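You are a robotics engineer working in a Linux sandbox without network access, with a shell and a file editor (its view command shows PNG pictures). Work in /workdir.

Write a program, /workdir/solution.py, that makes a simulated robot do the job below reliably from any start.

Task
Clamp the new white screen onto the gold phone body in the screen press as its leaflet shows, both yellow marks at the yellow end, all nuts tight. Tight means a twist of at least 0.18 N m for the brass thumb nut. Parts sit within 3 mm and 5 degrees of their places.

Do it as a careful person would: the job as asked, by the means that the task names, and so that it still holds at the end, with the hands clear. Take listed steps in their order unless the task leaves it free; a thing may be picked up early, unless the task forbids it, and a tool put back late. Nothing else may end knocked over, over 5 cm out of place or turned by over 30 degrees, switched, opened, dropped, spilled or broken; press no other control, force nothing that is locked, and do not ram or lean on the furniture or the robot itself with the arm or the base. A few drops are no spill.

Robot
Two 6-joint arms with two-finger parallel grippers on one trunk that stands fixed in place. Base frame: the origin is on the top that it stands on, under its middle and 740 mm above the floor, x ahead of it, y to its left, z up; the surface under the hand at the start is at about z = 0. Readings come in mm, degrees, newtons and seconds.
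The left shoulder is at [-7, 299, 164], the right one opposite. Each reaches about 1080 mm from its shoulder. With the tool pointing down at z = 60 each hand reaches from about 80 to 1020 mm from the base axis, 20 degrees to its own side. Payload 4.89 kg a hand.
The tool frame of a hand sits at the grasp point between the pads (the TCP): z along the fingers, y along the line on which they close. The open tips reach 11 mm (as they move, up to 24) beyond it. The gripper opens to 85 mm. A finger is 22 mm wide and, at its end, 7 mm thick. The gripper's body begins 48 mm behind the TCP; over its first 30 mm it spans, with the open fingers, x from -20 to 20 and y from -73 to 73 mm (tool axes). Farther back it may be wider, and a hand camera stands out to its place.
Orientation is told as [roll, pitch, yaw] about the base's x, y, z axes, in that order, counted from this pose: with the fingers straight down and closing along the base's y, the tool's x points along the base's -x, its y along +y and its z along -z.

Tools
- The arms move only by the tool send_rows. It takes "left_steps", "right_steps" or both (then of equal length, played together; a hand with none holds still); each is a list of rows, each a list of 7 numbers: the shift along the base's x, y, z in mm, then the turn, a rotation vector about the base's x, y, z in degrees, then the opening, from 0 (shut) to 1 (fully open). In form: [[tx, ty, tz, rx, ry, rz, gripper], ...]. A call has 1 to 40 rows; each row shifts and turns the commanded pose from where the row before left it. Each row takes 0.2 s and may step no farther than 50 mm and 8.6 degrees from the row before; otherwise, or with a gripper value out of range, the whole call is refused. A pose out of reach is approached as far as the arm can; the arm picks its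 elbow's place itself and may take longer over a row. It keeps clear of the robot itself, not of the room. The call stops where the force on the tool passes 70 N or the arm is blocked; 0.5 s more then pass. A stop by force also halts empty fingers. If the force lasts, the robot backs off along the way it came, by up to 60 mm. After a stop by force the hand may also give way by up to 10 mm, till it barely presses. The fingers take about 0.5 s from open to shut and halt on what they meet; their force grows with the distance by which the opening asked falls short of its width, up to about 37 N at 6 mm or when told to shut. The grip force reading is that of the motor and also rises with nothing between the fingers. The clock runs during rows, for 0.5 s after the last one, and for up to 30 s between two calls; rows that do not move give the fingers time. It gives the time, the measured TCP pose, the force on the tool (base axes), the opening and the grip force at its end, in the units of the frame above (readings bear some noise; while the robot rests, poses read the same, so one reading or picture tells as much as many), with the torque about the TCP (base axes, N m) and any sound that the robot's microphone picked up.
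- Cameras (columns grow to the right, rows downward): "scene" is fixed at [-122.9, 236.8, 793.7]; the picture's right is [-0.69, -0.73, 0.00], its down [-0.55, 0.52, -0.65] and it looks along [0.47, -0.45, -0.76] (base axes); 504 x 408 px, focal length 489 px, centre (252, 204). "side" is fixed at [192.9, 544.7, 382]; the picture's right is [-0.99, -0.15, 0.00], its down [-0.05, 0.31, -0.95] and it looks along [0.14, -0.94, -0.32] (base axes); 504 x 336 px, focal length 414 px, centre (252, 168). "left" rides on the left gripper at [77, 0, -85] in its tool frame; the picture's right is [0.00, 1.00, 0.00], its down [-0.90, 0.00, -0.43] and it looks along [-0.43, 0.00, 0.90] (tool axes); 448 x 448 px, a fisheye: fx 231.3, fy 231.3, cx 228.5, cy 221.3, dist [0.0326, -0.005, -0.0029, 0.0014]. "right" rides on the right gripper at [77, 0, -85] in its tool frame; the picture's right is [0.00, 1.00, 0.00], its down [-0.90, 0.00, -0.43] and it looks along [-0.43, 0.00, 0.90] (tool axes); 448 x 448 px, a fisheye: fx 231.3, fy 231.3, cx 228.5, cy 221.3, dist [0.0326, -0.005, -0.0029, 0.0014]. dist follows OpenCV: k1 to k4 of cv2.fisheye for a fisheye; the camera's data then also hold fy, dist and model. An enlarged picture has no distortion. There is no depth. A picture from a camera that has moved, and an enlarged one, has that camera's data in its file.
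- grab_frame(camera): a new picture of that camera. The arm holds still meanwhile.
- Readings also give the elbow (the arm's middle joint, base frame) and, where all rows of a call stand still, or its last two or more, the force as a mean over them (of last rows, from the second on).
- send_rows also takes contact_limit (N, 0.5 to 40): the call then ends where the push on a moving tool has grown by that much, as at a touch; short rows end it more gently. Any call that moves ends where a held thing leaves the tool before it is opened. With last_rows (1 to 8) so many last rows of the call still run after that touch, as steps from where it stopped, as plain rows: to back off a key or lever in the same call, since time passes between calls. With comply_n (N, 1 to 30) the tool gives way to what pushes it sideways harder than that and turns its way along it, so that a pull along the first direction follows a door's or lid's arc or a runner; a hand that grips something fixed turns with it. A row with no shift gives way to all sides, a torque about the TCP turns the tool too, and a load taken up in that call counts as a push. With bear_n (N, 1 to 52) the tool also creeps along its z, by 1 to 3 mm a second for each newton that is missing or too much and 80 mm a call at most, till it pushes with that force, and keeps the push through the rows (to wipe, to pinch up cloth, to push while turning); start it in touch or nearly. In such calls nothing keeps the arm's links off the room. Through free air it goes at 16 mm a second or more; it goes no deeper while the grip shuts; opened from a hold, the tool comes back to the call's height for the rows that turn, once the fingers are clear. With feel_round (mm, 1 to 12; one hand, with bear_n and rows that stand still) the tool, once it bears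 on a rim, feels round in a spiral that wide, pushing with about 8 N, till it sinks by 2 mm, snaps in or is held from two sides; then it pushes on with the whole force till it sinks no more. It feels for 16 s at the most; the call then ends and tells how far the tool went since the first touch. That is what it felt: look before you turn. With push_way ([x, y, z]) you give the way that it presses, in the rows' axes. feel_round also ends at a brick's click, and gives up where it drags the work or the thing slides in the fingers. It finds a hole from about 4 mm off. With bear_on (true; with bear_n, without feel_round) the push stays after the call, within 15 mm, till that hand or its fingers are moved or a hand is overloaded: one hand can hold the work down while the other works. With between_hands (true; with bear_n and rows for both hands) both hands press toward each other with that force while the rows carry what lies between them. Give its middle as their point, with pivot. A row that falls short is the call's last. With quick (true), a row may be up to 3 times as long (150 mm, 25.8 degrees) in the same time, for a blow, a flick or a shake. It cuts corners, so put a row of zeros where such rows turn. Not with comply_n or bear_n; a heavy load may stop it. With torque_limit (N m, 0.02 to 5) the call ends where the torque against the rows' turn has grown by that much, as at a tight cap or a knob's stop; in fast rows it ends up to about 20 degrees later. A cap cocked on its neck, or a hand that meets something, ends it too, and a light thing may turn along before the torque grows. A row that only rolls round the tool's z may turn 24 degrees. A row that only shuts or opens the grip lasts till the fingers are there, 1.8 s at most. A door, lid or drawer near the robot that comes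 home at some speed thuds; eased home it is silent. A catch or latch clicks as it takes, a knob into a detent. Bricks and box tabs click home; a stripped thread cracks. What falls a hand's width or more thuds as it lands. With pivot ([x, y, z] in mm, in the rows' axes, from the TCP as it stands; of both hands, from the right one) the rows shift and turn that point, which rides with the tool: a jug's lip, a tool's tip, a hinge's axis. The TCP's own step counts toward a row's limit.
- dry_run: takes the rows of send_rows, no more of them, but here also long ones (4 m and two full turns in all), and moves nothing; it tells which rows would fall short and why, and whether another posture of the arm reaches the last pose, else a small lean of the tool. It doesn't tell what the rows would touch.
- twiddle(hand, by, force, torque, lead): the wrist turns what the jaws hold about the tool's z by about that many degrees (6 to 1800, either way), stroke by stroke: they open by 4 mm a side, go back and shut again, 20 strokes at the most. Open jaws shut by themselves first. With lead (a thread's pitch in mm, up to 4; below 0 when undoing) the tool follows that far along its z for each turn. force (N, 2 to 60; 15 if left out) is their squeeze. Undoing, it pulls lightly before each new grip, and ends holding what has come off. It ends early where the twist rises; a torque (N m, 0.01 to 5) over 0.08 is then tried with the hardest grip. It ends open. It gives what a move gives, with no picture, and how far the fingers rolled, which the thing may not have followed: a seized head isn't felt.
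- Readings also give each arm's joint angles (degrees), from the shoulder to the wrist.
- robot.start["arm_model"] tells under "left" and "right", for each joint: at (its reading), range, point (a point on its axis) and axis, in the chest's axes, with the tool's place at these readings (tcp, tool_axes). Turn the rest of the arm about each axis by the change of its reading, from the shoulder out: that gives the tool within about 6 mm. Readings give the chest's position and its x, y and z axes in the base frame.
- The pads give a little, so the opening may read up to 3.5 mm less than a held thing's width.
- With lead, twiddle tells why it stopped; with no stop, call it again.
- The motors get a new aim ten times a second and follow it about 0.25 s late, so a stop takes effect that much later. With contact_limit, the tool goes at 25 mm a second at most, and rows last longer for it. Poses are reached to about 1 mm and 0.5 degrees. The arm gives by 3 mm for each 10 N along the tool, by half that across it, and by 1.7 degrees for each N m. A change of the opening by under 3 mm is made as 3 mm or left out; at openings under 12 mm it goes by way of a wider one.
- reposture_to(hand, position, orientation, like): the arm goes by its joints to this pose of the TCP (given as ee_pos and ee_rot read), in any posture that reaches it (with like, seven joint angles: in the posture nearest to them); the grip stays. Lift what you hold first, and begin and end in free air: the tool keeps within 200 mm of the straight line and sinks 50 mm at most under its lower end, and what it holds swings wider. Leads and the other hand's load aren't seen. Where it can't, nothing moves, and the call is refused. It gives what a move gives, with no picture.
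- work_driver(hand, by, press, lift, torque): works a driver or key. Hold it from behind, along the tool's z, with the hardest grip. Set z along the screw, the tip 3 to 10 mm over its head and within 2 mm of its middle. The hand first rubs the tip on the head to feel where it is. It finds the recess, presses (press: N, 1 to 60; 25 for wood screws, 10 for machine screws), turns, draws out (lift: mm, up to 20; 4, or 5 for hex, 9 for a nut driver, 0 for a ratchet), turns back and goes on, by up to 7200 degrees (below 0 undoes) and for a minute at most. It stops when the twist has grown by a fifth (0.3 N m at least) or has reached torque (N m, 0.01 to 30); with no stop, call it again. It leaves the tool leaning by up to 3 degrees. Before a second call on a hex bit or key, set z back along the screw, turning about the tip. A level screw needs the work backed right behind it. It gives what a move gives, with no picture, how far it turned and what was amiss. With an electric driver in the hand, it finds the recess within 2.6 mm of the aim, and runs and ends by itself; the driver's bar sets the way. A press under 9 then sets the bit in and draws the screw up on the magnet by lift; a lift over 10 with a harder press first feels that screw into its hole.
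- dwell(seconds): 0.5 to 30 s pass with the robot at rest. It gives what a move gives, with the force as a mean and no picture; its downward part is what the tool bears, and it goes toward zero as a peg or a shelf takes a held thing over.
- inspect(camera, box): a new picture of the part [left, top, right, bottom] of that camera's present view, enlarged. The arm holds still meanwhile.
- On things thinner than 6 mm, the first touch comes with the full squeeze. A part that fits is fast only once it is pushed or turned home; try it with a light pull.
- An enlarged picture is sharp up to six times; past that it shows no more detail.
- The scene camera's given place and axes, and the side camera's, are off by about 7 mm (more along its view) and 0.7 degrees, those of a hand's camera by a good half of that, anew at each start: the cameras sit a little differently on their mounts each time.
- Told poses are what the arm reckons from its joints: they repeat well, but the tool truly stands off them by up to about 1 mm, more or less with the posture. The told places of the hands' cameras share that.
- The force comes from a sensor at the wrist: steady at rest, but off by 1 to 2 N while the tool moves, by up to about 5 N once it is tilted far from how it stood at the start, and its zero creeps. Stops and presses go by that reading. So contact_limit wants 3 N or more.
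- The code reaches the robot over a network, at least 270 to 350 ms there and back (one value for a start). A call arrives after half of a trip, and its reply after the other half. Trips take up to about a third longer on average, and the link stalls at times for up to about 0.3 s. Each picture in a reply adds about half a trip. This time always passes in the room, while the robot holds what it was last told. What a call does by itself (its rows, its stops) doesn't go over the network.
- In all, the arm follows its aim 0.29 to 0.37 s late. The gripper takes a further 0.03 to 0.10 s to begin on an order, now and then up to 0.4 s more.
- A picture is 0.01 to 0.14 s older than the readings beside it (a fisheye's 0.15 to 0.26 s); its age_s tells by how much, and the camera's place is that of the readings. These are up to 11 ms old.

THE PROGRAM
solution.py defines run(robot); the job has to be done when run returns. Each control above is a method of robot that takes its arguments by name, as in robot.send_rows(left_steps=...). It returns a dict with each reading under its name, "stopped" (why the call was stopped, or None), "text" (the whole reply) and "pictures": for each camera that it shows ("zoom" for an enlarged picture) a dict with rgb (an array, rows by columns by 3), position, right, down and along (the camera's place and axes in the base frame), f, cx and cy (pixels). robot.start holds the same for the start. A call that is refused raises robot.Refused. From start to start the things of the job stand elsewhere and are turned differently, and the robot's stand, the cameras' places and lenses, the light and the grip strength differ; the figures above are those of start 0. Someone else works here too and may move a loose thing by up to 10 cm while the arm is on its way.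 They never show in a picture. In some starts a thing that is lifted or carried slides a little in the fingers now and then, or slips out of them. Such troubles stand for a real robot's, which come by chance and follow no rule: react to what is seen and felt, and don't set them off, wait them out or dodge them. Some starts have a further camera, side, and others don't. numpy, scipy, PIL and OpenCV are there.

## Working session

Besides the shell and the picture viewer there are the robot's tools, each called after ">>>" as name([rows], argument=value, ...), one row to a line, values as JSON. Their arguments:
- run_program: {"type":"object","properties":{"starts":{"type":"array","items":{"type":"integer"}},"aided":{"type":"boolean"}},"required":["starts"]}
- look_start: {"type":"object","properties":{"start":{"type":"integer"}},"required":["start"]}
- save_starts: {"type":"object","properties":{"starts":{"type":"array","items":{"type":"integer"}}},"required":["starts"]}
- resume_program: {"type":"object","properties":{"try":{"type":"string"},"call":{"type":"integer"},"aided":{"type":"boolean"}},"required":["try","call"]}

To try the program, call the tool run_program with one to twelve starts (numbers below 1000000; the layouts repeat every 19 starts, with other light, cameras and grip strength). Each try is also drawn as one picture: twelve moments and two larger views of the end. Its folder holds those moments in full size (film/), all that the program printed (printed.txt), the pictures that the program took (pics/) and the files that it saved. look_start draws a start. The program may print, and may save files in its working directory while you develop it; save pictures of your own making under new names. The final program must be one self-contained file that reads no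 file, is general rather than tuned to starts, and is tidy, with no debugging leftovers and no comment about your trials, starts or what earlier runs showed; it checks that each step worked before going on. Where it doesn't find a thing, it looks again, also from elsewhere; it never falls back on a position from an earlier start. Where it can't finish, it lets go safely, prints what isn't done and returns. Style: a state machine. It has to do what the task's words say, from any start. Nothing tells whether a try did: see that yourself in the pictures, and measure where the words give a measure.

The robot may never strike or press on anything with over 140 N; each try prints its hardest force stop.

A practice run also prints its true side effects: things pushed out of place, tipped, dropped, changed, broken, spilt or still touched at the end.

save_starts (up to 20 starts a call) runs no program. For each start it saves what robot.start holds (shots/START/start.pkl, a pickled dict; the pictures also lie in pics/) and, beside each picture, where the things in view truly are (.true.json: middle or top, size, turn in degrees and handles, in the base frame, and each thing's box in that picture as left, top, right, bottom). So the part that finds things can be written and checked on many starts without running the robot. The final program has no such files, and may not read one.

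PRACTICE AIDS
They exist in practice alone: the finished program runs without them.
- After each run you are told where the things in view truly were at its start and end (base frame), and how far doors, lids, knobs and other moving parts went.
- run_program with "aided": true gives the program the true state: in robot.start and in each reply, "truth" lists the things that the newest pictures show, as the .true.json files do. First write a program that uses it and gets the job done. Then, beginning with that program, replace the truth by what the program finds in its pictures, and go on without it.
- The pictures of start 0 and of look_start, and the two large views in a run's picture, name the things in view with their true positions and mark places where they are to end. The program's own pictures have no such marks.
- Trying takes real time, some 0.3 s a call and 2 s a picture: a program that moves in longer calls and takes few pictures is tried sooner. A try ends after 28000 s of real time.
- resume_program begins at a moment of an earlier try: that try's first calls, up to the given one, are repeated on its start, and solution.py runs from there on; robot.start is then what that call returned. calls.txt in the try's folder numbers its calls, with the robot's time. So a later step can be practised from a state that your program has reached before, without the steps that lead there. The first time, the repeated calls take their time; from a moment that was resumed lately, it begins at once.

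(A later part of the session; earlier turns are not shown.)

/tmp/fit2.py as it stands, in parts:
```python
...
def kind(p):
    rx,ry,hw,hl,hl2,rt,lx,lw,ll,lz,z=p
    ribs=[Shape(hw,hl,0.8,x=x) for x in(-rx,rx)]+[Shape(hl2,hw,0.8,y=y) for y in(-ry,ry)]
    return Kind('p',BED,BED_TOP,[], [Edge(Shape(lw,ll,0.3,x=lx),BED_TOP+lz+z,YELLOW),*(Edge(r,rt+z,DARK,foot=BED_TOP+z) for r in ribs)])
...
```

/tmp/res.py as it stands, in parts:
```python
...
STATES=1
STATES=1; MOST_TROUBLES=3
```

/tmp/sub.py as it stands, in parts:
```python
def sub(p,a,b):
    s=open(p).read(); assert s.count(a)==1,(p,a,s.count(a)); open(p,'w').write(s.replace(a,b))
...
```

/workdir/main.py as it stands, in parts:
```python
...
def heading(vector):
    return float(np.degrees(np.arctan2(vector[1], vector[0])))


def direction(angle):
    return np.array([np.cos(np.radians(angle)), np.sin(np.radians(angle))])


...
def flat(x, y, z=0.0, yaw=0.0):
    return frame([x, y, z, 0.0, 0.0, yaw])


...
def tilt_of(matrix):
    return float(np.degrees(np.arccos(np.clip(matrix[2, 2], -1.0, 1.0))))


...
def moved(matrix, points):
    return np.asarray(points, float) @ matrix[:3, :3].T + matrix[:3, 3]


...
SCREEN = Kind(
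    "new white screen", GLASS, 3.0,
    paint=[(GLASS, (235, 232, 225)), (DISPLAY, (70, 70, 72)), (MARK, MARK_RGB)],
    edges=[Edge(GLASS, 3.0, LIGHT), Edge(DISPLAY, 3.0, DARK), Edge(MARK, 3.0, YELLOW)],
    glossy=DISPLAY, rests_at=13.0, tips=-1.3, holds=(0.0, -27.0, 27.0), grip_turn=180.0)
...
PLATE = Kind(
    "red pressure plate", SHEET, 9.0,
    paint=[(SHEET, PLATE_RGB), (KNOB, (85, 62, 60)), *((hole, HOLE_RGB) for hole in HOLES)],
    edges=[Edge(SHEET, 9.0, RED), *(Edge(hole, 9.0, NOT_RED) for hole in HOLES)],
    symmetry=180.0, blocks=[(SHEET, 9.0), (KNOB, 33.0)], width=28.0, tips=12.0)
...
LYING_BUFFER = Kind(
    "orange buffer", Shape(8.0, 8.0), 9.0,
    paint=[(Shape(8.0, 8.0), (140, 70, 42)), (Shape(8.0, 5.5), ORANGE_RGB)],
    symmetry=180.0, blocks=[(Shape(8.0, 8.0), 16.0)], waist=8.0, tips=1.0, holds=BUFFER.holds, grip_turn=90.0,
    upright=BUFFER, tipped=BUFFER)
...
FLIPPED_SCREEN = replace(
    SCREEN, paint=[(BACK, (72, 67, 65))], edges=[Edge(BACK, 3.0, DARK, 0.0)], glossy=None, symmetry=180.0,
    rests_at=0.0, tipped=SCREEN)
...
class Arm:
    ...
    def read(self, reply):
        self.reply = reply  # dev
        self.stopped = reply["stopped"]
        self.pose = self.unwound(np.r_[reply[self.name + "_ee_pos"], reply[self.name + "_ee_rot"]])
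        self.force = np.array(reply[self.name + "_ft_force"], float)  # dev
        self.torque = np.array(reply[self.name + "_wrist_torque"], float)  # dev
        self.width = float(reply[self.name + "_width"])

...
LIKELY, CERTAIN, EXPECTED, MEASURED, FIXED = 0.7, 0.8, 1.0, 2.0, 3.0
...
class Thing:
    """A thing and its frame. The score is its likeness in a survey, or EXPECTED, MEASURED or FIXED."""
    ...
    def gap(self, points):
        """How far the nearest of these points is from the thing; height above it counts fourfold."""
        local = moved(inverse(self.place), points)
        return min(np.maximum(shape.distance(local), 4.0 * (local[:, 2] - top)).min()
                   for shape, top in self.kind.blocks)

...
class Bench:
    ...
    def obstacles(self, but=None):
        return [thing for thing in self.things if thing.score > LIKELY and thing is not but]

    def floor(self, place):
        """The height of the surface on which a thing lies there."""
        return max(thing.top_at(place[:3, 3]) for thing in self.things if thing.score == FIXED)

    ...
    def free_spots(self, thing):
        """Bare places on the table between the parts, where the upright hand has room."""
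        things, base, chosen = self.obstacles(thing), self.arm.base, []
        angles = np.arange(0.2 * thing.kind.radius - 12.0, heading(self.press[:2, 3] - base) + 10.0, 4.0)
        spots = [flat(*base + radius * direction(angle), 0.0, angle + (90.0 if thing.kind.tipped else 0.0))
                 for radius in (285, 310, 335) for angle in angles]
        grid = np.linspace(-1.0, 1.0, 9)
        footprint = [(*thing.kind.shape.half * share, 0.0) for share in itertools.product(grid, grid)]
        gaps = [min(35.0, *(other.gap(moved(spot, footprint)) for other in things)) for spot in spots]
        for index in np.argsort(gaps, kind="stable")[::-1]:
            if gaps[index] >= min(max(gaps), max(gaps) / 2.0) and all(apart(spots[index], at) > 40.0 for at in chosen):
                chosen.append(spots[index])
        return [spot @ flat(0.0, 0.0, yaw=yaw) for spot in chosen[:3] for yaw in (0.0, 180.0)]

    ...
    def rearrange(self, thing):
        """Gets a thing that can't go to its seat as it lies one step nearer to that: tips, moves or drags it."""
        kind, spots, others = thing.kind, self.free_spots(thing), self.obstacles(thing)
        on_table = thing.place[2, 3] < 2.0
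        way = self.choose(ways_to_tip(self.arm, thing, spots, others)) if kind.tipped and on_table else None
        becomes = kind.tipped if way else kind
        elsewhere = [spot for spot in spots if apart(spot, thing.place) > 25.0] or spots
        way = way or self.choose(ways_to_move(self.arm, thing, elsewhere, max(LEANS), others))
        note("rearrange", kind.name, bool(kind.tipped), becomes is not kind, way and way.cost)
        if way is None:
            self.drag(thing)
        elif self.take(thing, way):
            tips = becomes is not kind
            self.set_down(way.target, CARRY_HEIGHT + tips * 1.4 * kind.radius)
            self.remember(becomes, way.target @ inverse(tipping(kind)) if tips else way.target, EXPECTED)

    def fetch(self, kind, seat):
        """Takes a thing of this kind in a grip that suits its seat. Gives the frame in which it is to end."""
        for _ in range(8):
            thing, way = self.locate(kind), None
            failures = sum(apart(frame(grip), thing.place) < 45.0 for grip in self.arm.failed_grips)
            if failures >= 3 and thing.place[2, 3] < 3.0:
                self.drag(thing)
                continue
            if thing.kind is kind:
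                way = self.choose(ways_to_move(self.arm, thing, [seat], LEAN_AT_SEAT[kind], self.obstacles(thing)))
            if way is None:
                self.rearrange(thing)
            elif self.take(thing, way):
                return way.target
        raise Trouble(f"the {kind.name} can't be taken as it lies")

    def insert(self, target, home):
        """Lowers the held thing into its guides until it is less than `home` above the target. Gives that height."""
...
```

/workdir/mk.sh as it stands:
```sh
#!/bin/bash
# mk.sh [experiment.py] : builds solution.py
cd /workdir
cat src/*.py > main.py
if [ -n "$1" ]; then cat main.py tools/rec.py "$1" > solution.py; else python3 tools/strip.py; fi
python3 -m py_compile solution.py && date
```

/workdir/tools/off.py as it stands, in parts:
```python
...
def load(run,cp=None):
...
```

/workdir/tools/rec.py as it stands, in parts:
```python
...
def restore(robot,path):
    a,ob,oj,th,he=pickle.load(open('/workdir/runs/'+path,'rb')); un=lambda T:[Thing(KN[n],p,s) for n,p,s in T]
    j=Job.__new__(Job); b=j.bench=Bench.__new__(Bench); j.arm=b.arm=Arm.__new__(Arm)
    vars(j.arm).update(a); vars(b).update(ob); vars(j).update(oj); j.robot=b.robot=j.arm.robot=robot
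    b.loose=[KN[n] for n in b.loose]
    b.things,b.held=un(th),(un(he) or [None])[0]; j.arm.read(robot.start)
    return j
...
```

```bash
cd /workdir && cat /tmp/sub.py && cp -r src /tmp/src_046 && python3 - <<'E'
import sys; sys.path.insert(0,'/tmp')
from sub import *
sub(J,"""            if failures >= 3 and thing.place[2, 3] < 3.0:
""","""            propped = tilt_of(thing.place) > 3.5 and self.floor(thing.place) == 0.0
            if failures >= 3 and (thing.place[2, 3] < 3.0 or propped):
""")
E
sed -i 's/^STATES=1; MOST_TROUBLES=3/STATES=1; MOST_TROUBLES=7/' /tmp/res.py && ./mk.sh /tmp/res.py; ls runs | tail -12
```

```text
def sub(p,a,b):
    s=open(p).read(); assert s.count(a)==1,(p,a,s.count(a)); open(p,'w').write(s.replace(a,b))
T,A,S,P,J=('/workdir/src/'+n for n in ('25_things.py','30_arm.py','50_see.py','60_plan.py','70_job.py'))
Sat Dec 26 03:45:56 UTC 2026
038_start3
038_start4
038_start5
038_start7
039_start12
040_start12
041_start12
042_start14
043_start10
044_start18
045_start14
046_start18
```

>>> resume_program(try="038_start14", call=118, aided=true)

```text
start 14: the program ran to its end; ended at 1331 s after 421 calls; force stops 0; side effects: none; picture: runs/047_start14/film.png
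truly, at the start (base frame, mm): gold phone body middle [200.0, -13.0, 4.0], turned -120.0 degrees; new white screen middle [303.0, -222.0, 15.0], turned -89.0 degrees; red pressure plate middle [104.0, -185.0, 17.0], turned 9.0 degrees; orange buffer middle [284.0, -126.0, 8.0], turned -12.0 degrees; orange buffer middle [561.0, -372.0, 8.0], turned -146.0 degrees; orange buffer middle [340.0, -104.0, 8.0], turned -50.0 degrees; orange buffer middle [226.0, -288.0, 8.0], turned -62.0 degrees; brass thumb nut middle [398.0, -237.0, 7.0], turned 85.0 degrees; brass thumb nut middle [351.0, -367.0, 7.0], turned -98.0 degrees; brass thumb nut middle [373.0, -303.0, 7.0], turned 92.0 degrees; brass thumb nut middle [444.0, -328.0, 7.0], turned 59.0 degrees; screen press leaflet middle [569.0, -69.0, 133.0], turned -81.0 degrees; folded orange t-shirt middle [270.0, -662.0, 29.0], turned -89.0 degrees; screen rest middle [303.0, -222.0, 7.0], turned -89.0 degrees; folded orange t-shirt middle [277.0, -659.0, 9.0], turned -91.0 degrees
truly, at the end (base frame, mm): gold phone body middle [356.0, 10.0, 18.0], turned -90.0 degrees; new white screen middle [396.0, -448.0, 48.0], turned 180.0 degrees; red pressure plate middle [104.0, -185.0, 17.0], turned 9.0 degrees; orange buffer middle [286.0, -135.0, 8.0], turned -11.0 degrees; orange buffer middle [561.0, -372.0, 8.0], turned -146.0 degrees; orange buffer middle [341.0, -113.0, 8.0], turned -52.0 degrees; orange buffer middle [226.0, -288.0, 8.0], turned -62.0 degrees; brass thumb nut middle [398.0, -237.0, 7.0], turned 85.0 degrees; brass thumb nut middle [351.0, -367.0, 7.0], turned -98.0 degrees; brass thumb nut middle [373.0, -303.0, 7.0], turned 92.0 degrees; brass thumb nut middle [444.0, -328.0, 7.0], turned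 59.0 degrees; screen rest middle [303.0, -222.0, 7.0], turned -89.0 degrees; bar phone leaflet middle [620.0, 415.0, 133.0], turned -90.0 degrees; screen press leaflet middle [569.0, -69.0, 133.0], turned -81.0 degrees; steel inner frame middle [416.0, 395.0, 4.0], turned -90.0 degrees; new display middle [281.0, 410.0, 3.0], turned -90.0 degrees
('lay_screen', '042_start14/cp_0.pkl')
lay screen: the fingers met something on their way down
rearrange new white screen True False 12.38
rearrange new white screen True False 14.58
rearrange new white screen True False 15.36
rearrange new white screen True True 30.62
lay screen: the fingers met something on their way down
rearrange new white screen True False 5.31
rearrange new white screen True False 19.14
lay screen: the right arm did not arrive (stopped in row 4 (right hand): the held thing left the tool; the com
rearrange new white screen True True 5.71
lay screen: the fingers met something on their way down
rearrange new white screen True True 15.68
lay screen: no new white screen is to be seen
Not done: lay screen, and the steps after it.
```

View /workdir/runs/047_start14/film.png

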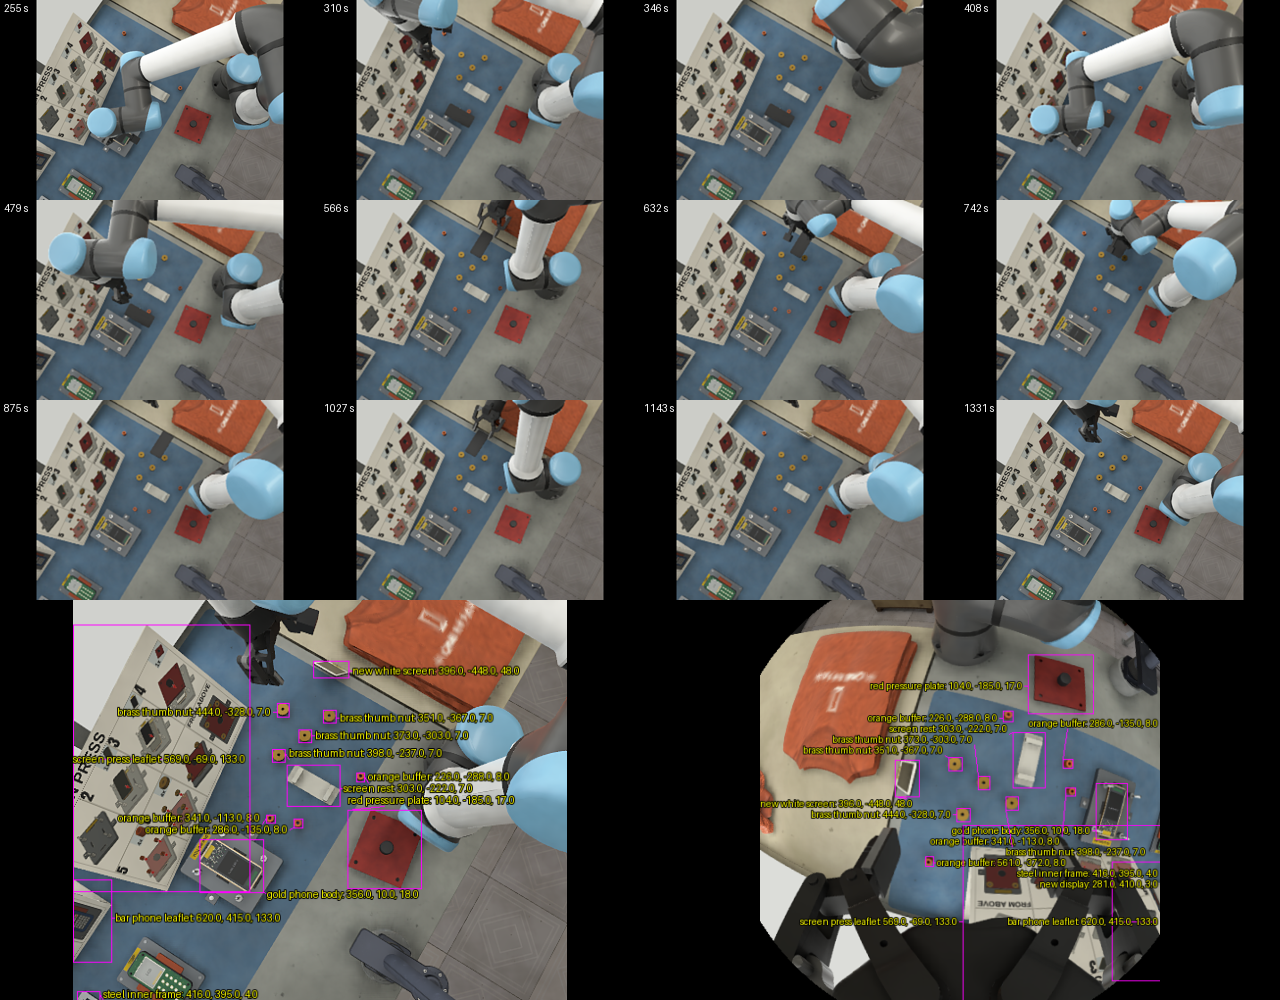

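```bash
cd /workdir && cut -c1-220 runs/047_start14/notes.txt | grep -v '^examine' | head -120; cat tools/rec.py
```

```text
== lay_screen call 0 t 256.8
  look new white screen False [-0.7, -2.08, 5.02, 8.5, -0.34, -0.1] 0.63
  look new white screen False [-0.58, 0.55, 8.8, -4.99, 1.22, -0.04] 0.63
  look new white screen False [-0.99, -1.83, 3.31, 13.77, -0.06, -0.04] 0.69
seen plate:0.91@105,-185 nut:0.90@444,-329 nut:0.90@397,-238 nut:0.90@372,-304 nut:0.88@351,-367 buffer:0.86@227,-288 buffer:0.86@559,-373 buffer:0.80@286,-136 nut:0.72@287,-137 nut:0.71@228,-289 screenL:0.69@313,-98 nut
seen nut:0.93@397,-238 nut:0.92@444,-327 nut:0.89@373,-302 nut:0.88@350,-369 buffer:0.84@559,-373 buffer:0.83@229,-288 plate:0.81@107,-186 buffer:0.80@287,-136 nut:0.72@287,-136 nut:0.70@227,-291 screenL:0.67@313,-100 nu
seen plate:0.90@106,-185 nut:0.90@372,-302 nut:0.89@350,-367 buffer:0.89@226,-287 nut:0.88@442,-328 nut:0.88@396,-238 buffer:0.81@557,-372 buffer:0.78@285,-135 nut:0.71@286,-135 nut:0.70@227,-286 nut:0.69@559,-372 buffer
seen nut:0.91@443,-328 plate:0.90@105,-185 nut:0.89@397,-238 nut:0.89@351,-367 nut:0.88@372,-304 buffer:0.87@559,-372 buffer:0.86@227,-288 buffer:0.78@286,-136 nut:0.71@228,-289 nut:0.71@287,-135 nut:0.69@560,-372 screen
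recognise new white screen True [0.66, 0.63] [310.96, -100.15, 11.62, 0.0, 0.0, 180.0]
  measured [310.89, -100.51, 10.47, 15.0, 4.77, -177.48] 0.83 0.92
rearrange new white screen True False 85.33
  look new white screen True [0.35, 0.3, 0.72, -0.48, -0.07, -0.05] 0.84
lay screen: the fingers met something on their way down
== lay_screen call 54 t 401.4
  look new white screen False [-0.49, -1.85, 5.06, 8.43, -0.39, -0.07] 0.63
  look new white screen False [-0.76, 0.84, 8.53, -6.61, 1.58, 0.03] 0.62
  look new white screen False [-0.88, -1.94, 3.93, 13.95, -0.09, -0.01] 0.7
seen nut:0.93@397,-238 nut:0.92@444,-328 nut:0.88@373,-304 nut:0.87@350,-369 buffer:0.85@229,-288 buffer:0.83@558,-370 plate:0.81@104,-184 buffer:0.81@287,-136 nut:0.71@287,-136 nut:0.70@227,-289 screenL:0.69@313,-100 nu
seen nut:0.90@373,-304 plate:0.90@106,-185 buffer:0.90@227,-289 nut:0.90@350,-367 nut:0.88@396,-238 nut:0.87@442,-328 buffer:0.80@557,-373 buffer:0.79@285,-135 nut:0.72@286,-135 nut:0.70@559,-372 nut:0.69@225,-290 buffer
seen nut:0.91@444,-329 nut:0.90@398,-237 plate:0.90@105,-185 nut:0.89@372,-304 nut:0.88@351,-367 buffer:0.86@559,-372 buffer:0.85@227,-288 buffer:0.80@286,-136 nut:0.72@287,-135 nut:0.71@227,-288 nut:0.68@560,-372 screen
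recognise new white screen True [0.67, 0.64] [311.79, -99.39, 10.56, 0.0, 0.0, 180.0]
  measured [310.22, -100.27, 10.26, 14.84, 5.73, -177.47] 0.9 0.94
rearrange new white screen True False 90.02
  look new white screen True [0.91, 0.65, 0.66, -0.71, -0.63, 0.04] 0.93
  take new white screen [333.7, -94.3, 33.1, 14.3, -9.2, 178.7] [-0.22, -0.37, 0.33, -0.04, -0.24, 0.04] w 55.2 16.9 [-1.3, -1.1, 0.0]
  staged [0.09, 0.21, 1.53, -0.16, 0.08, 0.06]
recognise new white screen True [0.65, 0.63] [396.38, -415.38, -25.02, 0.0, 0.0, 90.64]
recognise new white screen True [0.55, 0.55] [396.72, -417.76, -5.41, 22.0, 0.0, 90.64]
  measured [394.97, -418.66, 3.31, 0.93, -0.82, 91.36] 0.85 0.88
rearrange new white screen True True 5.61
  look new white screen True [-0.94, 0.89, -1.24, 0.19, 1.28, -0.14] 0.93
lay screen: the fingers met something on their way down
== lay_screen call 122 t 576.7
  look new white screen False [-0.75, -1.74, 5.2, 8.62, -0.33, -0.12] 0.63
  look new white screen False [-0.75, 0.56, 8.57, -6.68, 1.62, 0.03] 0.62
  look new white screen False [-0.87, -2.14, 4.07, 14.19, -0.14, -0.06] 0.7
seen nut:0.91@444,-327 nut:0.91@397,-238 nut:0.89@373,-304 buffer:0.88@340,-114 buffer:0.87@286,-135 nut:0.85@351,-367 buffer:0.84@229,-288 buffer:0.83@558,-370 plate:0.82@104,-184 screenL:0.72@395,-418 nut:0.71@287,-137
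recognise new white screen True [0.63, 0.61] [396.11, -413.88, -0.0, 0.0, 0.0, 91.0]
  measured [395.19, -418.91, 3.15, 5.08, -1.24, 91.45] 0.84 0.88
rearrange new white screen True False 12.38
  look new white screen True [0.76, -0.66, -4.31, -4.93, 1.42, -0.32] 1.0
  take new white screen [396.3, -418.1, 20.4, -0.1, 0.0, -88.6] [-0.85, 0.06, -0.24, 0.1, 0.0, -0.14] w 55.2 20.3 [-1.7, 0.2, 2.5]
  staged [0.97, -0.09, -0.1, 0.1, 0.1, 0.02]
recognise new white screen True [0.66, 0.65] [396.43, -411.73, -0.0, 0.0, 0.0, 90.64]
  measured [396.29, -416.83, 4.4, 6.56, 1.77, 90.77] 0.91 0.98
rearrange new white screen True False 14.58
  look new white screen True [0.58, -1.11, -4.52, -9.15, -1.33, 0.23] 0.9
  take new white screen [396.8, -416.1, 20.4, -0.4, -0.4, -88.8] [-0.07, -0.27, -0.24, 0.4, 0.4, -0.35] w 55.2 16.3 [0.1, 0.0, 1.4]
  staged [0.05, -0.02, -0.1, 0.0, 0.0, 0.21]
recognise new white screen True [0.63, 0.63] [394.93, -411.74, 0.0, 0.0, 0.0, 90.64]
  measured [394.58, -417.09, 4.43, 7.15, 0.49, 90.98] 0.88 0.97
rearrange new white screen True False 15.36
  look new white screen True [0.7, -1.06, -4.56, -9.63, -0.22, 0.04] 0.91
  take new white screen [395.1, -416.7, 20.4, -0.3, 0.0, -88.8] [-0.18, 0.29, -0.24, 0.3, 0.0, -0.21] w 55.2 16.8 [-0.5, -0.5, 0.7]
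  staged [0.24, -0.27, 0.1, -0.3, 0.0, -0.15]
recognise new white screen True [0.63, 0.62] [394.93, -411.74, -0.0, 0.0, 0.0, 90.64]
  measured [394.73, -416.97, 1.76, 1.59, -0.73, 90.77] 0.93 0.99
rearrange new white screen True True 30.62
  look new white screen True [0.17, 0.44, -0.93, 0.34, 2.46, -0.4] 0.82
lay screen: the fingers met something on their way down
== lay_screen call 222 t 795.6
  look new white screen False [-0.65, -1.86, 5.17, 8.65, -0.37, -0.14] 0.64
  look new white screen False [-0.91, 0.72, 8.8, -6.3, 1.69, 0.01] 0.62
  look new white screen False [-0.87, -2.11, 4.19, 14.12, -0.14, 0.0] 0.7
seen nut:0.89@372,-302 plate:0.89@101,-187 buffer:0.89@226,-287 nut:0.88@350,-369 nut:0.88@396,-238 nut:0.87@442,-328 buffer:0.87@286,-137 buffer:0.85@340,-116 buffer:0.81@557,-373 nut:0.70@339,-115 nut:0.70@285,-135 nut
seen nut:0.92@443,-328 nut:0.90@372,-304 plate:0.90@105,-185 buffer:0.89@340,-115 nut:0.89@396,-238 nut:0.88@351,-367 buffer:0.87@559,-372 buffer:0.86@227,-288 buffer:0.86@286,-136 screenL:0.72@396,-415 nut:0.71@226,-289
recognise new white screen True [0.63, 0.61] [394.79, -411.57, 0.31, 0.0, 0.0, 90.0]
  measured [394.64, -416.64, 1.79, 1.5, -0.25, 90.77] 0.93 1.0
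rearrange new white screen True False 5.31
  look new white screen True [0.15, -0.12, -0.74, 0.09, 1.43, -0.46] 0.87
  take new white screen [395.0, -417.2, 20.8, -0.2, 0.9, -90.1] [-0.15, 0.77, -0.64, 0.2, -0.9, 0.41] w 55.2 17.6 [-0.2, -0.2, 0.9]
  staged [-0.34, -0.38, 0.6, -0.1, 0.6, -0.33]
recognise new white screen True [0.61, 0.61] [394.93, -411.74, -0.0, 0.0, 0.0, 90.64]
  measured [393.66, -417.13, 7.16, 9.85, 0.33, 90.32] 0.88 0.93
rearrange new white screen True False 19.14
  look new white screen True [0.95, -1.99, -6.82, -10.43, 0.67, 0.08] 0.84
  take new white screen [394.6, -416.1, 20.1, 0.0, -0.1, -89.7] [-0.18, -0.06, 0.06, 0.0, 0.1, 0.21] w 55.2 18.0 [-1.0, -0.1, -0.1]
lay screen: the right arm did not arrive (stopped in row 4 (right hand): the held thing left the tool; the commanded pose is now the measured one)
== lay_screen call 291 t 959.6
  look new white screen False [-0.54, -1.64, 4.91, 8.39, -0.38, -0.1] 0.63
  look new white screen False [-0.75, 0.76, 8.34, -6.58, 1.48, 0.0] 0.62
  look new white screen False [-1.03, -1.88, 3.77, 14.41, -0.07, -0.0] 0.7
seen nut:0.91@444,-327 nut:0.91@373,-302 nut:0.90@397,-238 buffer:0.89@340,-114 buffer:0.88@286,-135 nut:0.87@351,-367 buffer:0.83@229,-288 buffer:0.83@558,-370 plate:0.82@104,-184 screenL:0.78@417,-411 nut:0.70@340,-116
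recognise new white screen True [0.83, 0.78] [416.77, -409.9, -7.59, 0.0, 0.0, 90.0]
  measured [415.61, -411.02, -0.44, -0.7, 0.41, 90.22] 0.66 1.0
rearrange new white screen True True 5.71
  look new white screen True [-0.91, 0.8, -1.23, 0.2, 0.63, -0.08] 1.0
lay screen: the fingers met something on their way down
== lay_screen call 318 t 1031.3
  look new white screen False [-0.64, -1.81, 5.45, 8.66, -0.36, -0.04] 0.63
  look new white screen False [-0.71, 0.9, 8.74, -6.66, 1.66, -0.04] 0.61
  look new white screen False [-0.9, -2.24, 4.35, 15.31, -0.11, -0.07] 0.69
seen plate:0.90@103,-183 nut:0.89@350,-367 buffer:0.89@226,-287 nut:0.89@372,-302 nut:0.88@396,-238 nut:0.87@442,-328 buffer:0.87@286,-137 buffer:0.86@339,-115 buffer:0.81@557,-373 screenL:0.78@413,-409 nut:0.70@285,-136
recognise new white screen True [0.82, 0.79] [416.35, -410.2, 0.0, 0.0, 0.0, 91.0]
  measured [416.02, -411.34, 0.94, 0.26, -1.41, 90.28] 0.98 1.0
rearrange new white screen True True 15.68
  look new white screen True [-0.43, 0.23, -0.95, 0.08, -0.29, -0.17] 1.0
  take new white screen [415.2, -361.3, 21.1, 0.3, 55.0, 90.3] [0.51, 0.02, -0.44, -0.3, 0.0, -0.19] w 54.9 17.5 [-1.0, 0.3, -0.3]
  staged [-1.1, 0.73, -2.79, -0.14, -0.2, 0.12]
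seen plate:0.91@105,-185 nut:0.90@443,-328 buffer:0.90@340,-115 nut:0.89@396,-238 nut:0.89@372,-304 buffer:0.89@286,-136 nut:0.88@351,-367 buffer:0.87@227,-288 buffer:0.85@559,-372 nut:0.71@226,-290 nut:0.70@341,-115 nut
seen nut:0.92@397,-238 nut:0.89@444,-327 buffer:0.89@341,-112 nut:0.88@373,-304 buffer:0.88@286,-135 nut:0.85@350,-369 buffer:0.85@559,-373 buffer:0.84@229,-288 plate:0.83@104,-184 nut:0.71@227,-289 nut:0.71@341,-115 nut
seen nut:0.91@350,-369 nut:0.91@372,-304 plate:0.89@103,-183 nut:0.89@396,-238 buffer:0.89@226,-287 nut:0.88@442,-328 buffer:0.86@286,-137 buffer:0.84@339,-115 buffer:0.80@557,-373 nut:0.71@285,-136 buffer:0.70@392,2 nut
recognise new white screen False [0.48, 0.46] [354.95, 8.11, 20.3, 0.0, 0.0, 0.2]
  measured [353.96, 8.33, 21.95, 11.97, -0.79, -0.07] 0.7 0.74
recognise new white screen False [0.5, 0.47] [355.21, 12.96, 10.44, 17.75, -12.97, -2.7]
  measured [353.97, 8.34, 21.94, 11.99, -0.8, -0.08] 0.7 0.74
seen plate:0.91@105,-185 nut:0.91@444,-329 buffer:0.90@340,-115 nut:0.89@396,-238 nut:0.89@372,-304 buffer:0.88@286,-136 nut:0.87@351,-367 buffer:0.87@227,-288 buffer:0.85@559,-372 nut:0.70@287,-138 nut:0.70@226,-285 nut
recognise new white screen False [0.48, 0.49] [449.45, -229.64, 5.64, 0.0, 0.0, -171.0]
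  measured [451.46, -235.74, 11.12, 15.43, -3.98, -176.5] 0.16 0.19
recognise new white screen False [0.48, 0.49] [448.11, -234.38, 19.86, 21.75, 3.36, -176.35]
  measured [446.47, -235.7, 33.12, 9.71, -10.12, -175.52] 0.13 0.19
recognise new white screen False [0.47, 0.48] [442.99, -232.27, 34.53, 13.86, 17.08, -174.05]
  measured [445.5, -241.38, 30.27, 36.79, 0.72, 177.74] 0.12 0.14
recognise new white screen False [0.46, 0.47] [445.21, -229.41, 26.45, -1.21, 21.97, -171.24]
  measured [451.48, -236.09, 11.36, 16.13, -4.05, -176.83] 0.16 0.19
recognise new white screen False [0.47, 0.48] [445.11, -229.82, 19.36, -16.34, 14.73, -170.99]
  measured [444.02, -224.12, 34.89, -13.41, -9.65, -164.55] 0.12 0.17
recognise new white screen False [0.48, 0.48] [450.84, -223.76, -3.34, -21.97, 1.12, -165.22]
  measured [450.6, -222.73, 5.89, -18.06, -2.34, -164.75] 0.15 0.18
recognise new white screen False [0.46, 0.47] [453.1, -219.31, -3.87, -17.07, -13.87, -162.05]


import pickle, time, traceback, os, sys
class Rec:
    def __init__(s,robot):
        s._r=robot; s.start=robot.start; s.Refused=robot.Refused; s.log=[]; s.truth=robot.start.get('truth')
    def __getattr__(s,n):
        f=getattr(s._r,n)
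        def g(**k):
            o=f(**k); s.log.append((n,k,o))
            if o.get('truth') is not None: s.truth=o['truth']
            return o
        return g
    def save(s): pickle.dump((s.start,s.log),open('log.pkl','wb'))
def show(a,tag=''):
    print(tag,'t',a.reply['time'],a.pose.round(1).tolist(),'F',a.force.tolist(),'T',a.torque.tolist(),'w',a.width,a.reply[a.name+'_grasp_force'],a.stopped or '')
def said(a): print('   >>',' | '.join(l for l in a.reply['text'].split('\n') if not l.startswith(('left_','right_','chest','time','truth')))[:600])
KN={n:k for n,k in list(globals().items()) if isinstance(k,Kind)}; KN.update(LEANING_NUT=LEANING[NUT][0],LEANING_BUFFER=LEANING[BUFFER][0]); NK={k:n for n,k in KN.items()}
def checkpoint(j,tag):
    b=j.bench; pack=lambda T:[(NK[t.kind],t.place,t.score) for t in T]
    a={k:v for k,v in vars(j.arm).items() if k not in('robot','reply')}
    ob={k:v for k,v in vars(b).items() if k not in('robot','arm','things','held','loose')}; ob['loose']=[NK[k] for k in b.loose]
    oj={k:v for k,v in vars(j).items() if k not in('robot','arm','bench','idle_arm') and not callable(v)}
    last=max(i for i,l in enumerate(j.robot.log) if 'right_ee_pos' in l[2])+1 if j.robot.log else 0
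    pickle.dump((a,ob,oj,pack(b.things),pack([b.held] if b.held else [])),open(f'cp_{last}.pkl','wb'))
    print('==',tag,'call',last,'t',j.arm.reply['time'])
def restore(robot,path):
    a,ob,oj,th,he=pickle.load(open('/workdir/runs/'+path,'rb')); un=lambda T:[Thing(KN[n],p,s) for n,p,s in T]
    j=Job.__new__(Job); b=j.bench=Bench.__new__(Bench); j.arm=b.arm=Arm.__new__(Arm)
    vars(j.arm).update(a); vars(b).update(ob); vars(j).update(oj); j.robot=b.robot=j.arm.robot=robot
    b.loose=[KN[n] for n in b.loose]
    b.things,b.held=un(th),(un(he) or [None])[0]; j.arm.read(robot.start)
    return j
def watch():
    import functools
    for n in STATE_NAMES:
        def wrapit(f):
            @functools.wraps(f)
            def g(self):
                checkpoint(self,f.__name__); return f(self)
            return g
        setattr(Job,n,wrapit(getattr(Job,n)))
STATE_NAMES=[n for n in 'lay_body lay_screen lay_plate put_buffer put_nut tighten review'.split() if hasattr(Job,n)]
def run(robot):
    r=Rec(robot)
    try: exp(r)
    except Exception: traceback.print_exc(file=sys.stdout)
    r.save()
```

```bash
cd /workdir && ls shots | head -30 | tr '\n' ' '; python3 - <<'E'
import pickle,glob,json,numpy as np
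for s in range(19):
    try: st=pickle.load(open(f'shots/{s}/start.pkl','rb'))
    except Exception as e: print(s,e); continue
    b=np.array(st['arm_model']['right']['point'][0][:2])
    ys=[]
    for f in glob.glob(f'shots/{s}/pics/*.true.json')+glob.glob(f'shots/{s}/*.true.json'):
        t=json.load(open(f))
        t=t if isinstance(t,list) else t.get('things',t)
        for x in t:
            if any(k in x['name'] for k in('buffer','nut','phone body','white screen','pressure plate')):
                c=x.get('centre') or x.get('middle')
                ys.append((round(c[1]-b[1]),round(c[0]-b[0]),x['name'].split()[-1]))
    print(s,b.round(0),sorted(set(ys))[:4])
E
```

```text
0 1 10 11 12 13 14 15 16 17 18 2 3 4 5 6 7 8 9 0 [  60. -420.] [(-28, 439, 'buffer'), (-23, 241, 'buffer'), (-1, 311, 'nut'), (35, 367, 'nut')]
1 [  60. -420.] [(-32, 319, 'nut'), (-28, 187, 'nut'), (31, 401, 'nut'), (49, 259, 'nut')]
2 [  60. -420.] [(-68, 407, 'buffer'), (-20, 159, 'nut'), (23, 211, 'nut'), (60, 368, 'buffer')]
3 [  60. -420.] [(-44, 186, 'buffer'), (-11, 285, 'nut'), (22, 392, 'nut'), (59, 249, 'nut')]
4 [  60. -420.] [(-58, 419, 'nut'), (-26, 502, 'buffer'), (-25, 371, 'buffer'), (20, 105, 'buffer')]
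5 [  60. -420.] [(3, 384, 'buffer'), (19, 238, 'nut'), (82, 221, 'nut'), (93, 164, 'nut')]
6 [  60. -420.] [(-269, 311, 'nut'), (-260, 119, 'buffer'), (-254, 376, 'buffer'), (-191, 16, 'buffer')]
7 [  60. -420.] [(-63, 247, 'buffer'), (-1, 111, 'buffer'), (44, 188, 'nut'), (61, 308, 'nut')]
8 [  60. -420.] [(-119, 280, 'buffer'), (-115, 219, 'nut'), (-81, 331, 'nut'), (-32, 220, 'nut')]
9 [  60. -420.] [(-7, 244, 'nut'), (20, 114, 'buffer'), (68, 377, 'nut'), (82, 248, 'nut')]
10 [  60. -420.] [(-7, 245, 'buffer'), (24, 426, 'buffer'), (51, 374, 'nut'), (81, 308, 'nut')]
11 [  60. -420.] [(-55, 283, 'buffer'), (-51, 227, 'buffer'), (-21, 357, 'buffer'), (14, 251, 'nut')]
12 [  60. -420.] [(-43, 287, 'buffer'), (-24, 145, 'plate'), (2, 276, 'nut'), (5, 416, 'buffer')]
13 [  60. -420.] [(-35, 344, 'buffer'), (-32, 285, 'nut'), (20, 324, 'nut'), (44, 263, 'nut')]
14 [  60. -420.] [(48, 501, 'buffer'), (53, 291, 'nut'), (92, 384, 'nut'), (117, 313, 'nut')]
15 [  60. -420.] [(-38, 398, 'nut'), (-28, 276, 'nut'), (-23, 129, 'buffer'), (76, 353, 'nut')]
16 [  60. -420.] [(-20, 340, 'nut'), (7, 273, 'nut'), (13, 125, 'buffer'), (52, 256, 'nut')]
17 [  60. -420.] [(-36, 240, 'nut'), (-28, 396, 'buffer'), (-11, 166, 'nut'), (63, 192, 'nut')]
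18 [  60. -420.] [(-76, 438, 'buffer'), (0, 284, 'nut'), (1, 212, 'nut'), (3, 348, 'nut')]
```

```bash
cd /workdir && python3 - <<'E'
import pickle,numpy as np
st,log=pickle.load(open('runs/047_start14/log.pkl','rb'))
for i,(n,k,o) in enumerate(log):
    if n=='send_rows' and o['stopped']:
        print(i,o['time'],o['right_ee_pos'],o['right_ee_rot'],o['right_ft_force'],o['right_wrist_torque'],o['right_width'],k.get('contact_limit'),o['stopped'][:70])
import glob,json,re
E
grep -h '^press' runs/035_start*/notes.txt runs/038_start*/notes.txt runs/03[0-4]_start*/notes.txt | cut -c1-70 | sort -u -k4,5 | head -40
```

```text
50 395.4 [335.5, -94.5, 36.0] [-14.6, 9.9, -1.1] [-1.4, -2.1, 0.6] [0.04, -0.21, 0.06] 64.7 5.0 stopped in row 7 (right hand): the force on the tool changed by as muc
106 542.1 [395.8, -442.6, 22.1] [-0.1, -14.7, 90.6] [-0.1, -1.5, 1.0] [0.24, -0.07, -0.01] 55.2 4.0 stopped in row 19 (right hand): the force on the tool changed by as mu
118 570.6 [397.4, -468.9, 32.4] [-0.5, 54.2, -89.6] [1.7, 0.6, 4.0] [-0.39, 0.16, 0.1] 65.3 7.0 stopped in row 9 (right hand): the force on the tool changed by as muc
161 669.1 [396.8, -416.4, 20.3] [0.0, 0.1, -89.2] [-0.2, -0.7, 0.3] [0.06, -0.07, -0.01] 55.2 4.0 stopped in row 21 (right hand): the force on the tool changed by as mu
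184 716.7 [395.1, -416.0, 20.3] [-0.4, -0.4, -88.8] [-0.6, 0.0, 1.3] [-0.01, -0.12, 0.0] 55.2 4.0 stopped in row 21 (right hand): the force on the tool changed by as mu
206 762.7 [395.4, -416.8, 20.5] [-0.6, 0.0, -89.3] [-0.6, -0.1, 0.0] [0.04, -0.12, -0.02] 55.2 4.0 stopped in row 20 (right hand): the force on the tool changed by as mu
218 789.5 [396.2, -467.1, 32.5] [0.5, 54.0, -89.4] [2.0, 0.5, 2.1] [-0.26, 0.18, 0.15] 64.7 7.0 stopped in row 9 (right hand): the force on the tool changed by as muc
268 916.7 [394.8, -417.4, 21.4] [-0.3, 1.5, -90.1] [-0.4, -0.7, 1.0] [0.06, -0.07, -0.01] 54.9 4.0 stopped in row 21 (right hand): the force on the tool changed by as mu
287 954.4 [394.8, -416.3, 96.4] [-0.1, 0.0, -89.7] [-0.8, -0.3, 0.3] [0.04, -0.11, 0.0] 45.2 None stopped in row 4 (right hand): the held thing left the tool; the comma
314 1025.2 [416.6, -460.4, 30.3] [-0.3, 54.4, -89.7] [2.3, -0.5, 3.2] [-0.27, 0.24, 0.21] 65.3 7.0 stopped in row 9 (right hand): the force on the tool changed by as muc
press 0.85 7 [306.06, 9.8, 0.0, 0.0, 0.0, -0.07] 1.0 [0.1, -1.63, 4.52
press 0.9 7 [306.15, -139.04, 0.0, 0.0, 0.0, 0.26] 1.0 [3.71, 3.89, 5.
press 0.88 7 [306.47, 10.56, 0.0, 0.0, 0.0, 0.0] 1.0 [-0.93, 0.71, 4.0
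press 0.84 7 [355.46, -40.42, 0.0, 0.0, 0.0, 0.11] 1.0 [-5.34, 4.64, -
press 0.88 7 [355.56, -39.97, 0.0, 0.0, 0.0, 0.16] 1.0 [3.64, -0.46, -
press 0.85 7 [355.62, 9.81, 0.0, 0.0, 0.0, 0.2] 1.0 [-1.49, 2.25, -2.3
press 0.87 7 [355.72, -40.03, 0.0, 0.0, 0.0, 0.25] 1.0 [0.21, -3.17, -
press 0.87 7 [355.77, -40.05, 0.0, 0.0, 0.0, 0.02] 1.0 [0.2, -3.36, -5
press 0.89 7 [355.88, -239.94, 0.0, 0.0, 0.0, 0.11] 1.0 [-2.93, 3.46, 
press 0.86 7 [355.88, -39.95, 0.0, 0.0, 0.0, 0.22] 1.0 [-1.6, 2.07, 2.
press 0.89 7 [356.1, -39.27, 0.0, 0.0, 0.0, 0.01] 1.0 [2.08, 3.44, 3.3
press 0.89 7 [356.18, -39.24, 0.0, 0.0, 0.0, 0.05] 1.0 [1.79, 2.56, 3.
press 0.88 7 [356.29, -39.83, 0.0, 0.0, 0.0, -0.02] 1.0 [1.17, -1.86, 
press 0.88 7 [356.34, -39.5, 0.0, 0.0, 0.0, -0.12] 1.0 [-3.13, -0.68, 
press 0.85 7 [356.54, -39.82, 0.0, 0.0, 0.0, 0.0] 1.0 [-2.54, -0.45, 9
press 0.84 7 [356.7, -39.91, 0.0, 0.0, 0.0, -0.06] 1.0 [-2.14, 0.16, 9
```

```bash
cd /workdir && python3 - <<'E'
import sys; sys.path.insert(0,'/tmp')
from sub import *
sub(J,'''        """Bare places on the table between the parts, where the upright hand has room."""
        things, base, chosen = self.obstacles(thing), self.arm.base, []
        angles = np.arange(0.2 * thing.kind.radius - 12.0, heading(self.press[:2, 3] - base) + 10.0, 4.0)
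        spots = [flat(*base + radius * direction(angle), 0.0, angle + (90.0 if thing.kind.tipped else 0.0))
                 for radius in (285, 310, 335) for angle in angles]
        grid = np.linspace(-1.0, 1.0, 9)
        footprint = [(*thing.kind.shape.half * share, 0.0) for share in itertools.product(grid, grid)]
''','''        """Bare places where the upright hand has room, no nearer to the table's end than the column or a part."""
        things, base, chosen = self.obstacles(thing), self.arm.base, []
        end = min(base[1], *(other.place[1, 3] for other in things if other.score > CERTAIN)) - 8.0
        grid = np.linspace(-1.0, 1.0, 9)
        footprint = [(*thing.kind.shape.half * share, 0.0) for share in itertools.product(grid, grid)]
        spots = [flat(*base + radius * direction(angle), 0.0, angle + (90.0 if thing.kind.tipped else 0.0))
                 for radius in (285, 310, 335) for angle in range(-32, int(heading(self.press[:2, 3] - base)) + 10, 4)]
        spots = [spot for spot in spots if moved(spot, footprint)[:, 1].min() > end]
''')
sub(J,"on_table = thing.place[2, 3] < 2.0","on_table = thing.place[2, 3] < 8.0")
E
./mk.sh /tmp/res.py; cat > /tmp/spots.py <<'E'
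import sys,pickle,glob,re,numpy as np
sys.path.insert(0,'/workdir')
src=open('/workdir/main.py').read()+open('/workdir/tools/rec.py').read()
exec(src)
class R: pass
for d in sorted(glob.glob('/workdir/runs/035_start*'))+['/workdir/runs/042_start14']:
    st,log=pickle.load(open(d+'/log.pkl','rb')); r=R(); r.start=st
    cps=sorted(glob.glob(d+'/cp_*.pkl'),key=lambda f:int(re.findall(r'cp_(\d+)',f)[0]))
    j=restore(r,cps[min(1,len(cps)-1)][len('/workdir/runs/'):]); b=j.bench
    out=[]
    for k in (FLIPPED_SCREEN,SCREEN,PLATE,LYING_BUFFER):
        t=Thing(k,flat(0,0),MEASURED)
        grid=np.linspace(-1,1,9); fp=[(*k.shape.half*s,0.) for s in itertools.product(grid,grid)]
        out.append([(int(s[0,3]),int(s[1,3]),int(min(o.gap(moved(s,fp)) for o in b.obstacles()))) for s in b.free_spots(t)[::2]])
    print(d[-11:],*out)
E
python3 /tmp/spots.py
```

```text
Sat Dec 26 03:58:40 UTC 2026
035_start15 [(227, -129, 18)] [(202, -173, 20)] [(202, -173, -1)] [(227, -129, 41), (266, -156, 41), (395, -420, 43)]
035_start17 [(369, -398, 32), (266, -156, 18), (202, -173, 17)] [(219, -183, 30), (344, -400, 17)] [(366, -376, 5)] [(227, -129, 35), (266, -156, 41), (300, -187, 44)]
035_start18 [(215, -151, 40), (266, -156, 18)] [(202, -173, 22), (250, -175, 11)] [(215, -151, 7)] [(227, -129, 42), (266, -156, 41), (300, -187, 35)]
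/035_start4 [(215, -151, 44), (266, -156, 18)] [(202, -173, 21), (344, -439, 18), (250, -175, 11)] [(215, -151, 7)] [(227, -129, 42), (266, -156, 42), (300, -187, 50)]
/035_start6 [(344, -400, 9)] [(333, -565, -5)] [(322, -584, -6)] [(342, -459, 33), (342, -380, 29), (355, -577, 19)]
/035_start7 [(227, -129, 15)] [(394, -443, 22), (345, -420, 21)] [(363, -355, -4)] [(227, -129, 41), (395, -420, 42), (391, -466, 65)]
/035_start8 [(344, -439, -3)] [(366, -463, -1)] [(366, -463, -4)] [(338, -479, 30), (394, -443, 29)]
/035_start9 [(185, -109, 38)] [(185, -109, 7)] [(185, -109, 2)] [(185, -109, 58), (227, -129, 54), (395, -420, 51)]
042_start14 [(206, -118, -1)] [(227, -129, 13)] [(387, -350, -5)] [(206, -118, 41), (311, -286, 34), (233, -162, 30)]
```

```bash
cd /workdir && python3 - <<'E'
import sys; sys.path.insert(0,'/tmp')
from sub import *
sub(J,'''        spots = [flat(*base + radius * direction(angle), 0.0, angle + (90.0 if thing.kind.tipped else 0.0))
                 for radius in (285, 310, 335) for angle in range(-32, int(heading(self.press[:2, 3] - base)) + 10, 4)]
''','''        angles = np.arange(-30.0, heading(self.press[:2, 3] - base) + 20.0, 3.0)
        turns = (90.0,) if thing.kind.tipped or thing.kind.small else (0.0, 45.0, 90.0, 135.0)
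        spots = [flat(*base + radius * direction(angle), 0.0, angle + turn)
                 for radius, angle, turn in itertools.product((285, 310, 335, 265), angles, turns)]
''')
sub(J,'''        for index in np.argsort(gaps, kind="stable")[::-1]:
''','''        for index in np.argsort(np.negative(gaps), kind="stable"):
''')
E
./mk.sh /tmp/res.py; time python3 /tmp/spots.py
```

```text
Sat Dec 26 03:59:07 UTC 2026
035_start15 [(162, -153, 38), (163, -101, 42), (242, -139, 18)] [(189, -166, 39), (148, -148, 46), (212, -121, 35)] [(162, -153, 35), (163, -101, 38)] [(343, -390, 35), (215, -180, 41), (175, -159, 79)]
035_start17 [(369, -403, 36), (256, -148, 18)] [(215, -180, 35), (369, -403, 36), (296, -183, 26)] [(192, -190, 17), (368, -387, 8)] [(345, -420, 39), (341, -375, 59), (227, -189, 44)]
035_start18 [(175, -159, 45), (163, -101, 43), (228, -160, 27)] [(215, -180, 38), (175, -159, 42), (212, -121, 35)] [(162, -153, 40), (163, -101, 38), (202, -173, 21)] [(338, -479, 42), (239, -198, 39), (202, -173, 72)]
/035_start4 [(189, -166, 37), (148, -148, 66), (163, -101, 42)] [(227, -189, 37), (189, -166, 37), (148, -148, 53)] [(175, -159, 39), (163, -101, 38)] [(338, -479, 76), (239, -198, 42), (202, -173, 73)]
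/035_start6 [(324, -433, 17)] [(324, -433, 17), (226, -214, 10)] [(350, -587, -5)] [(315, -488, 38), (323, -447, 38), (324, -406, 36)]
/035_start7 [(148, -148, 35), (163, -101, 42)] [(148, -148, 35), (180, -107, 43), (394, -437, 26)] [(163, -101, 38)] [(344, -434, 43), (189, -166, 45), (148, -148, 63)]
/035_start8 [(321, -461, -1)] [(167, -177, 15)] [(394, -437, -3)] [(167, -177, 42), (341, -464, 34), (393, -455, 27)]
/035_start9 [(180, -107, 39)] [(180, -107, 39), (115, -160, 34), (129, -92, 33)] [(163, -101, 17)] [(343, -390, 36), (148, -148, 42), (200, -143, 39)]
042_start14 [(302, -312, -1)] [(212, -121, 26)] [(227, -129, -2)] [(313, -290, 35), (228, -160, 35), (212, -121, 45)]
real	0m8.068s
user	0m8.067s
sys	0m0.159s
```

```bash
cd /workdir && python3 - <<'E'
import pickle,glob,json,numpy as np
for s in range(19):
    b=np.array([60,-420.]); out={}
    for f in glob.glob(f'shots/{s}/pics/*.true.json')+glob.glob(f'shots/{s}/*.true.json'):
        t=json.load(open(f))
        t=t if isinstance(t,list) else t.get('things',t)
        for x in t:
            if not any(k in x['name'] for k in('buffer','thumb nut','phone body','white screen','pressure plate','screen rest')):
                c=np.array(x.get('centre') or x.get('middle'))
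                if np.linalg.norm(c[:2]-b)<560: out[x['name'],int(c[0]),int(c[1])]=x.get('size')
    print(s,[(k,[int(q) for q in v] if v else v) for k,v in out.items()])
E
python3 - <<'E'
import cv2,numpy as np,glob
ims=[cv2.resize(cv2.imread(glob.glob(f'/workdir/shots/{s}/pics/*scene.png')[0]),(378,306),interpolation=cv2.INTER_AREA) for s in (1,2,3,5,6,7,8,9,10,11,12,13,15,16,17,18)]
cv2.imwrite('/tmp/all.png',np.vstack([np.hstack(ims[i:i+4]) for i in range(0,16,4)]))
E
```

```text
0 [(('folded orange t-shirt', 270, -712), [286, 372, 20]), (('folded orange t-shirt', 277, -709), [286, 372, 20])]
1 [(('folded orange t-shirt', 270, -712), [286, 372, 20]), (('folded orange t-shirt', 277, -709), [286, 372, 20])]
2 [(('folded orange t-shirt', 270, -712), [286, 372, 20]), (('folded orange t-shirt', 277, -709), [286, 372, 20])]
3 [(('folded orange t-shirt', 270, -712), [286, 372, 20]), (('folded orange t-shirt', 277, -709), [286, 372, 20])]
4 [(('folded orange t-shirt', 270, -712), [286, 372, 20]), (('folded orange t-shirt', 277, -709), [286, 372, 20])]
5 [(('folded orange t-shirt', 220, -662), [286, 372, 20]), (('folded orange t-shirt', 227, -659), [286, 372, 20])]
6 [(('rear housing', 356, 20), [56, 126, 11]), (('folded orange t-shirt', 270, -912), [286, 372, 20]), (('folded orange t-shirt', 277, -909), [286, 372, 20])]
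7 [(('folded orange t-shirt', 270, -712), [286, 372, 20]), (('folded orange t-shirt', 277, -709), [286, 372, 20])]
8 [(('folded orange t-shirt', 220, -812), [286, 372, 20]), (('folded orange t-shirt', 227, -809), [286, 372, 20]), (('screen press leaflet', 569, -295), [420, 193, 265])]
9 [(('folded orange t-shirt', 220, -662), [286, 372, 20]), (('folded orange t-shirt', 227, -659), [286, 372, 20])]
10 [(('folded orange t-shirt', 270, -712), [286, 372, 20]), (('folded orange t-shirt', 277, -709), [286, 372, 20])]
11 [(('folded orange t-shirt', 270, -712), [286, 372, 20]), (('folded orange t-shirt', 277, -709), [286, 372, 20])]
12 [(('folded orange t-shirt', 270, -712), [286, 372, 20]), (('folded orange t-shirt', 277, -709), [286, 372, 20])]
13 [(('folded orange t-shirt', 270, -712), [286, 372, 20]), (('folded orange t-shirt', 277, -709), [286, 372, 20])]
14 [(('folded orange t-shirt', 270, -662), [286, 372, 20]), (('folded orange t-shirt', 277, -659), [286, 372, 20])]
15 [(('folded orange t-shirt', 270, -712), [286, 372, 20]), (('folded orange t-shirt', 277, -709), [286, 372, 20])]
16 [(('folded orange t-shirt', 270, -712), [286, 372, 20])]
17 [(('folded orange t-shirt', 270, -712), [286, 372, 20]), (('folded orange t-shirt', 277, -709), [286, 372, 20])]
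18 [(('folded orange t-shirt', 270, -712), [286, 372, 20]), (('folded orange t-shirt', 277, -709), [286, 372, 20])]
```

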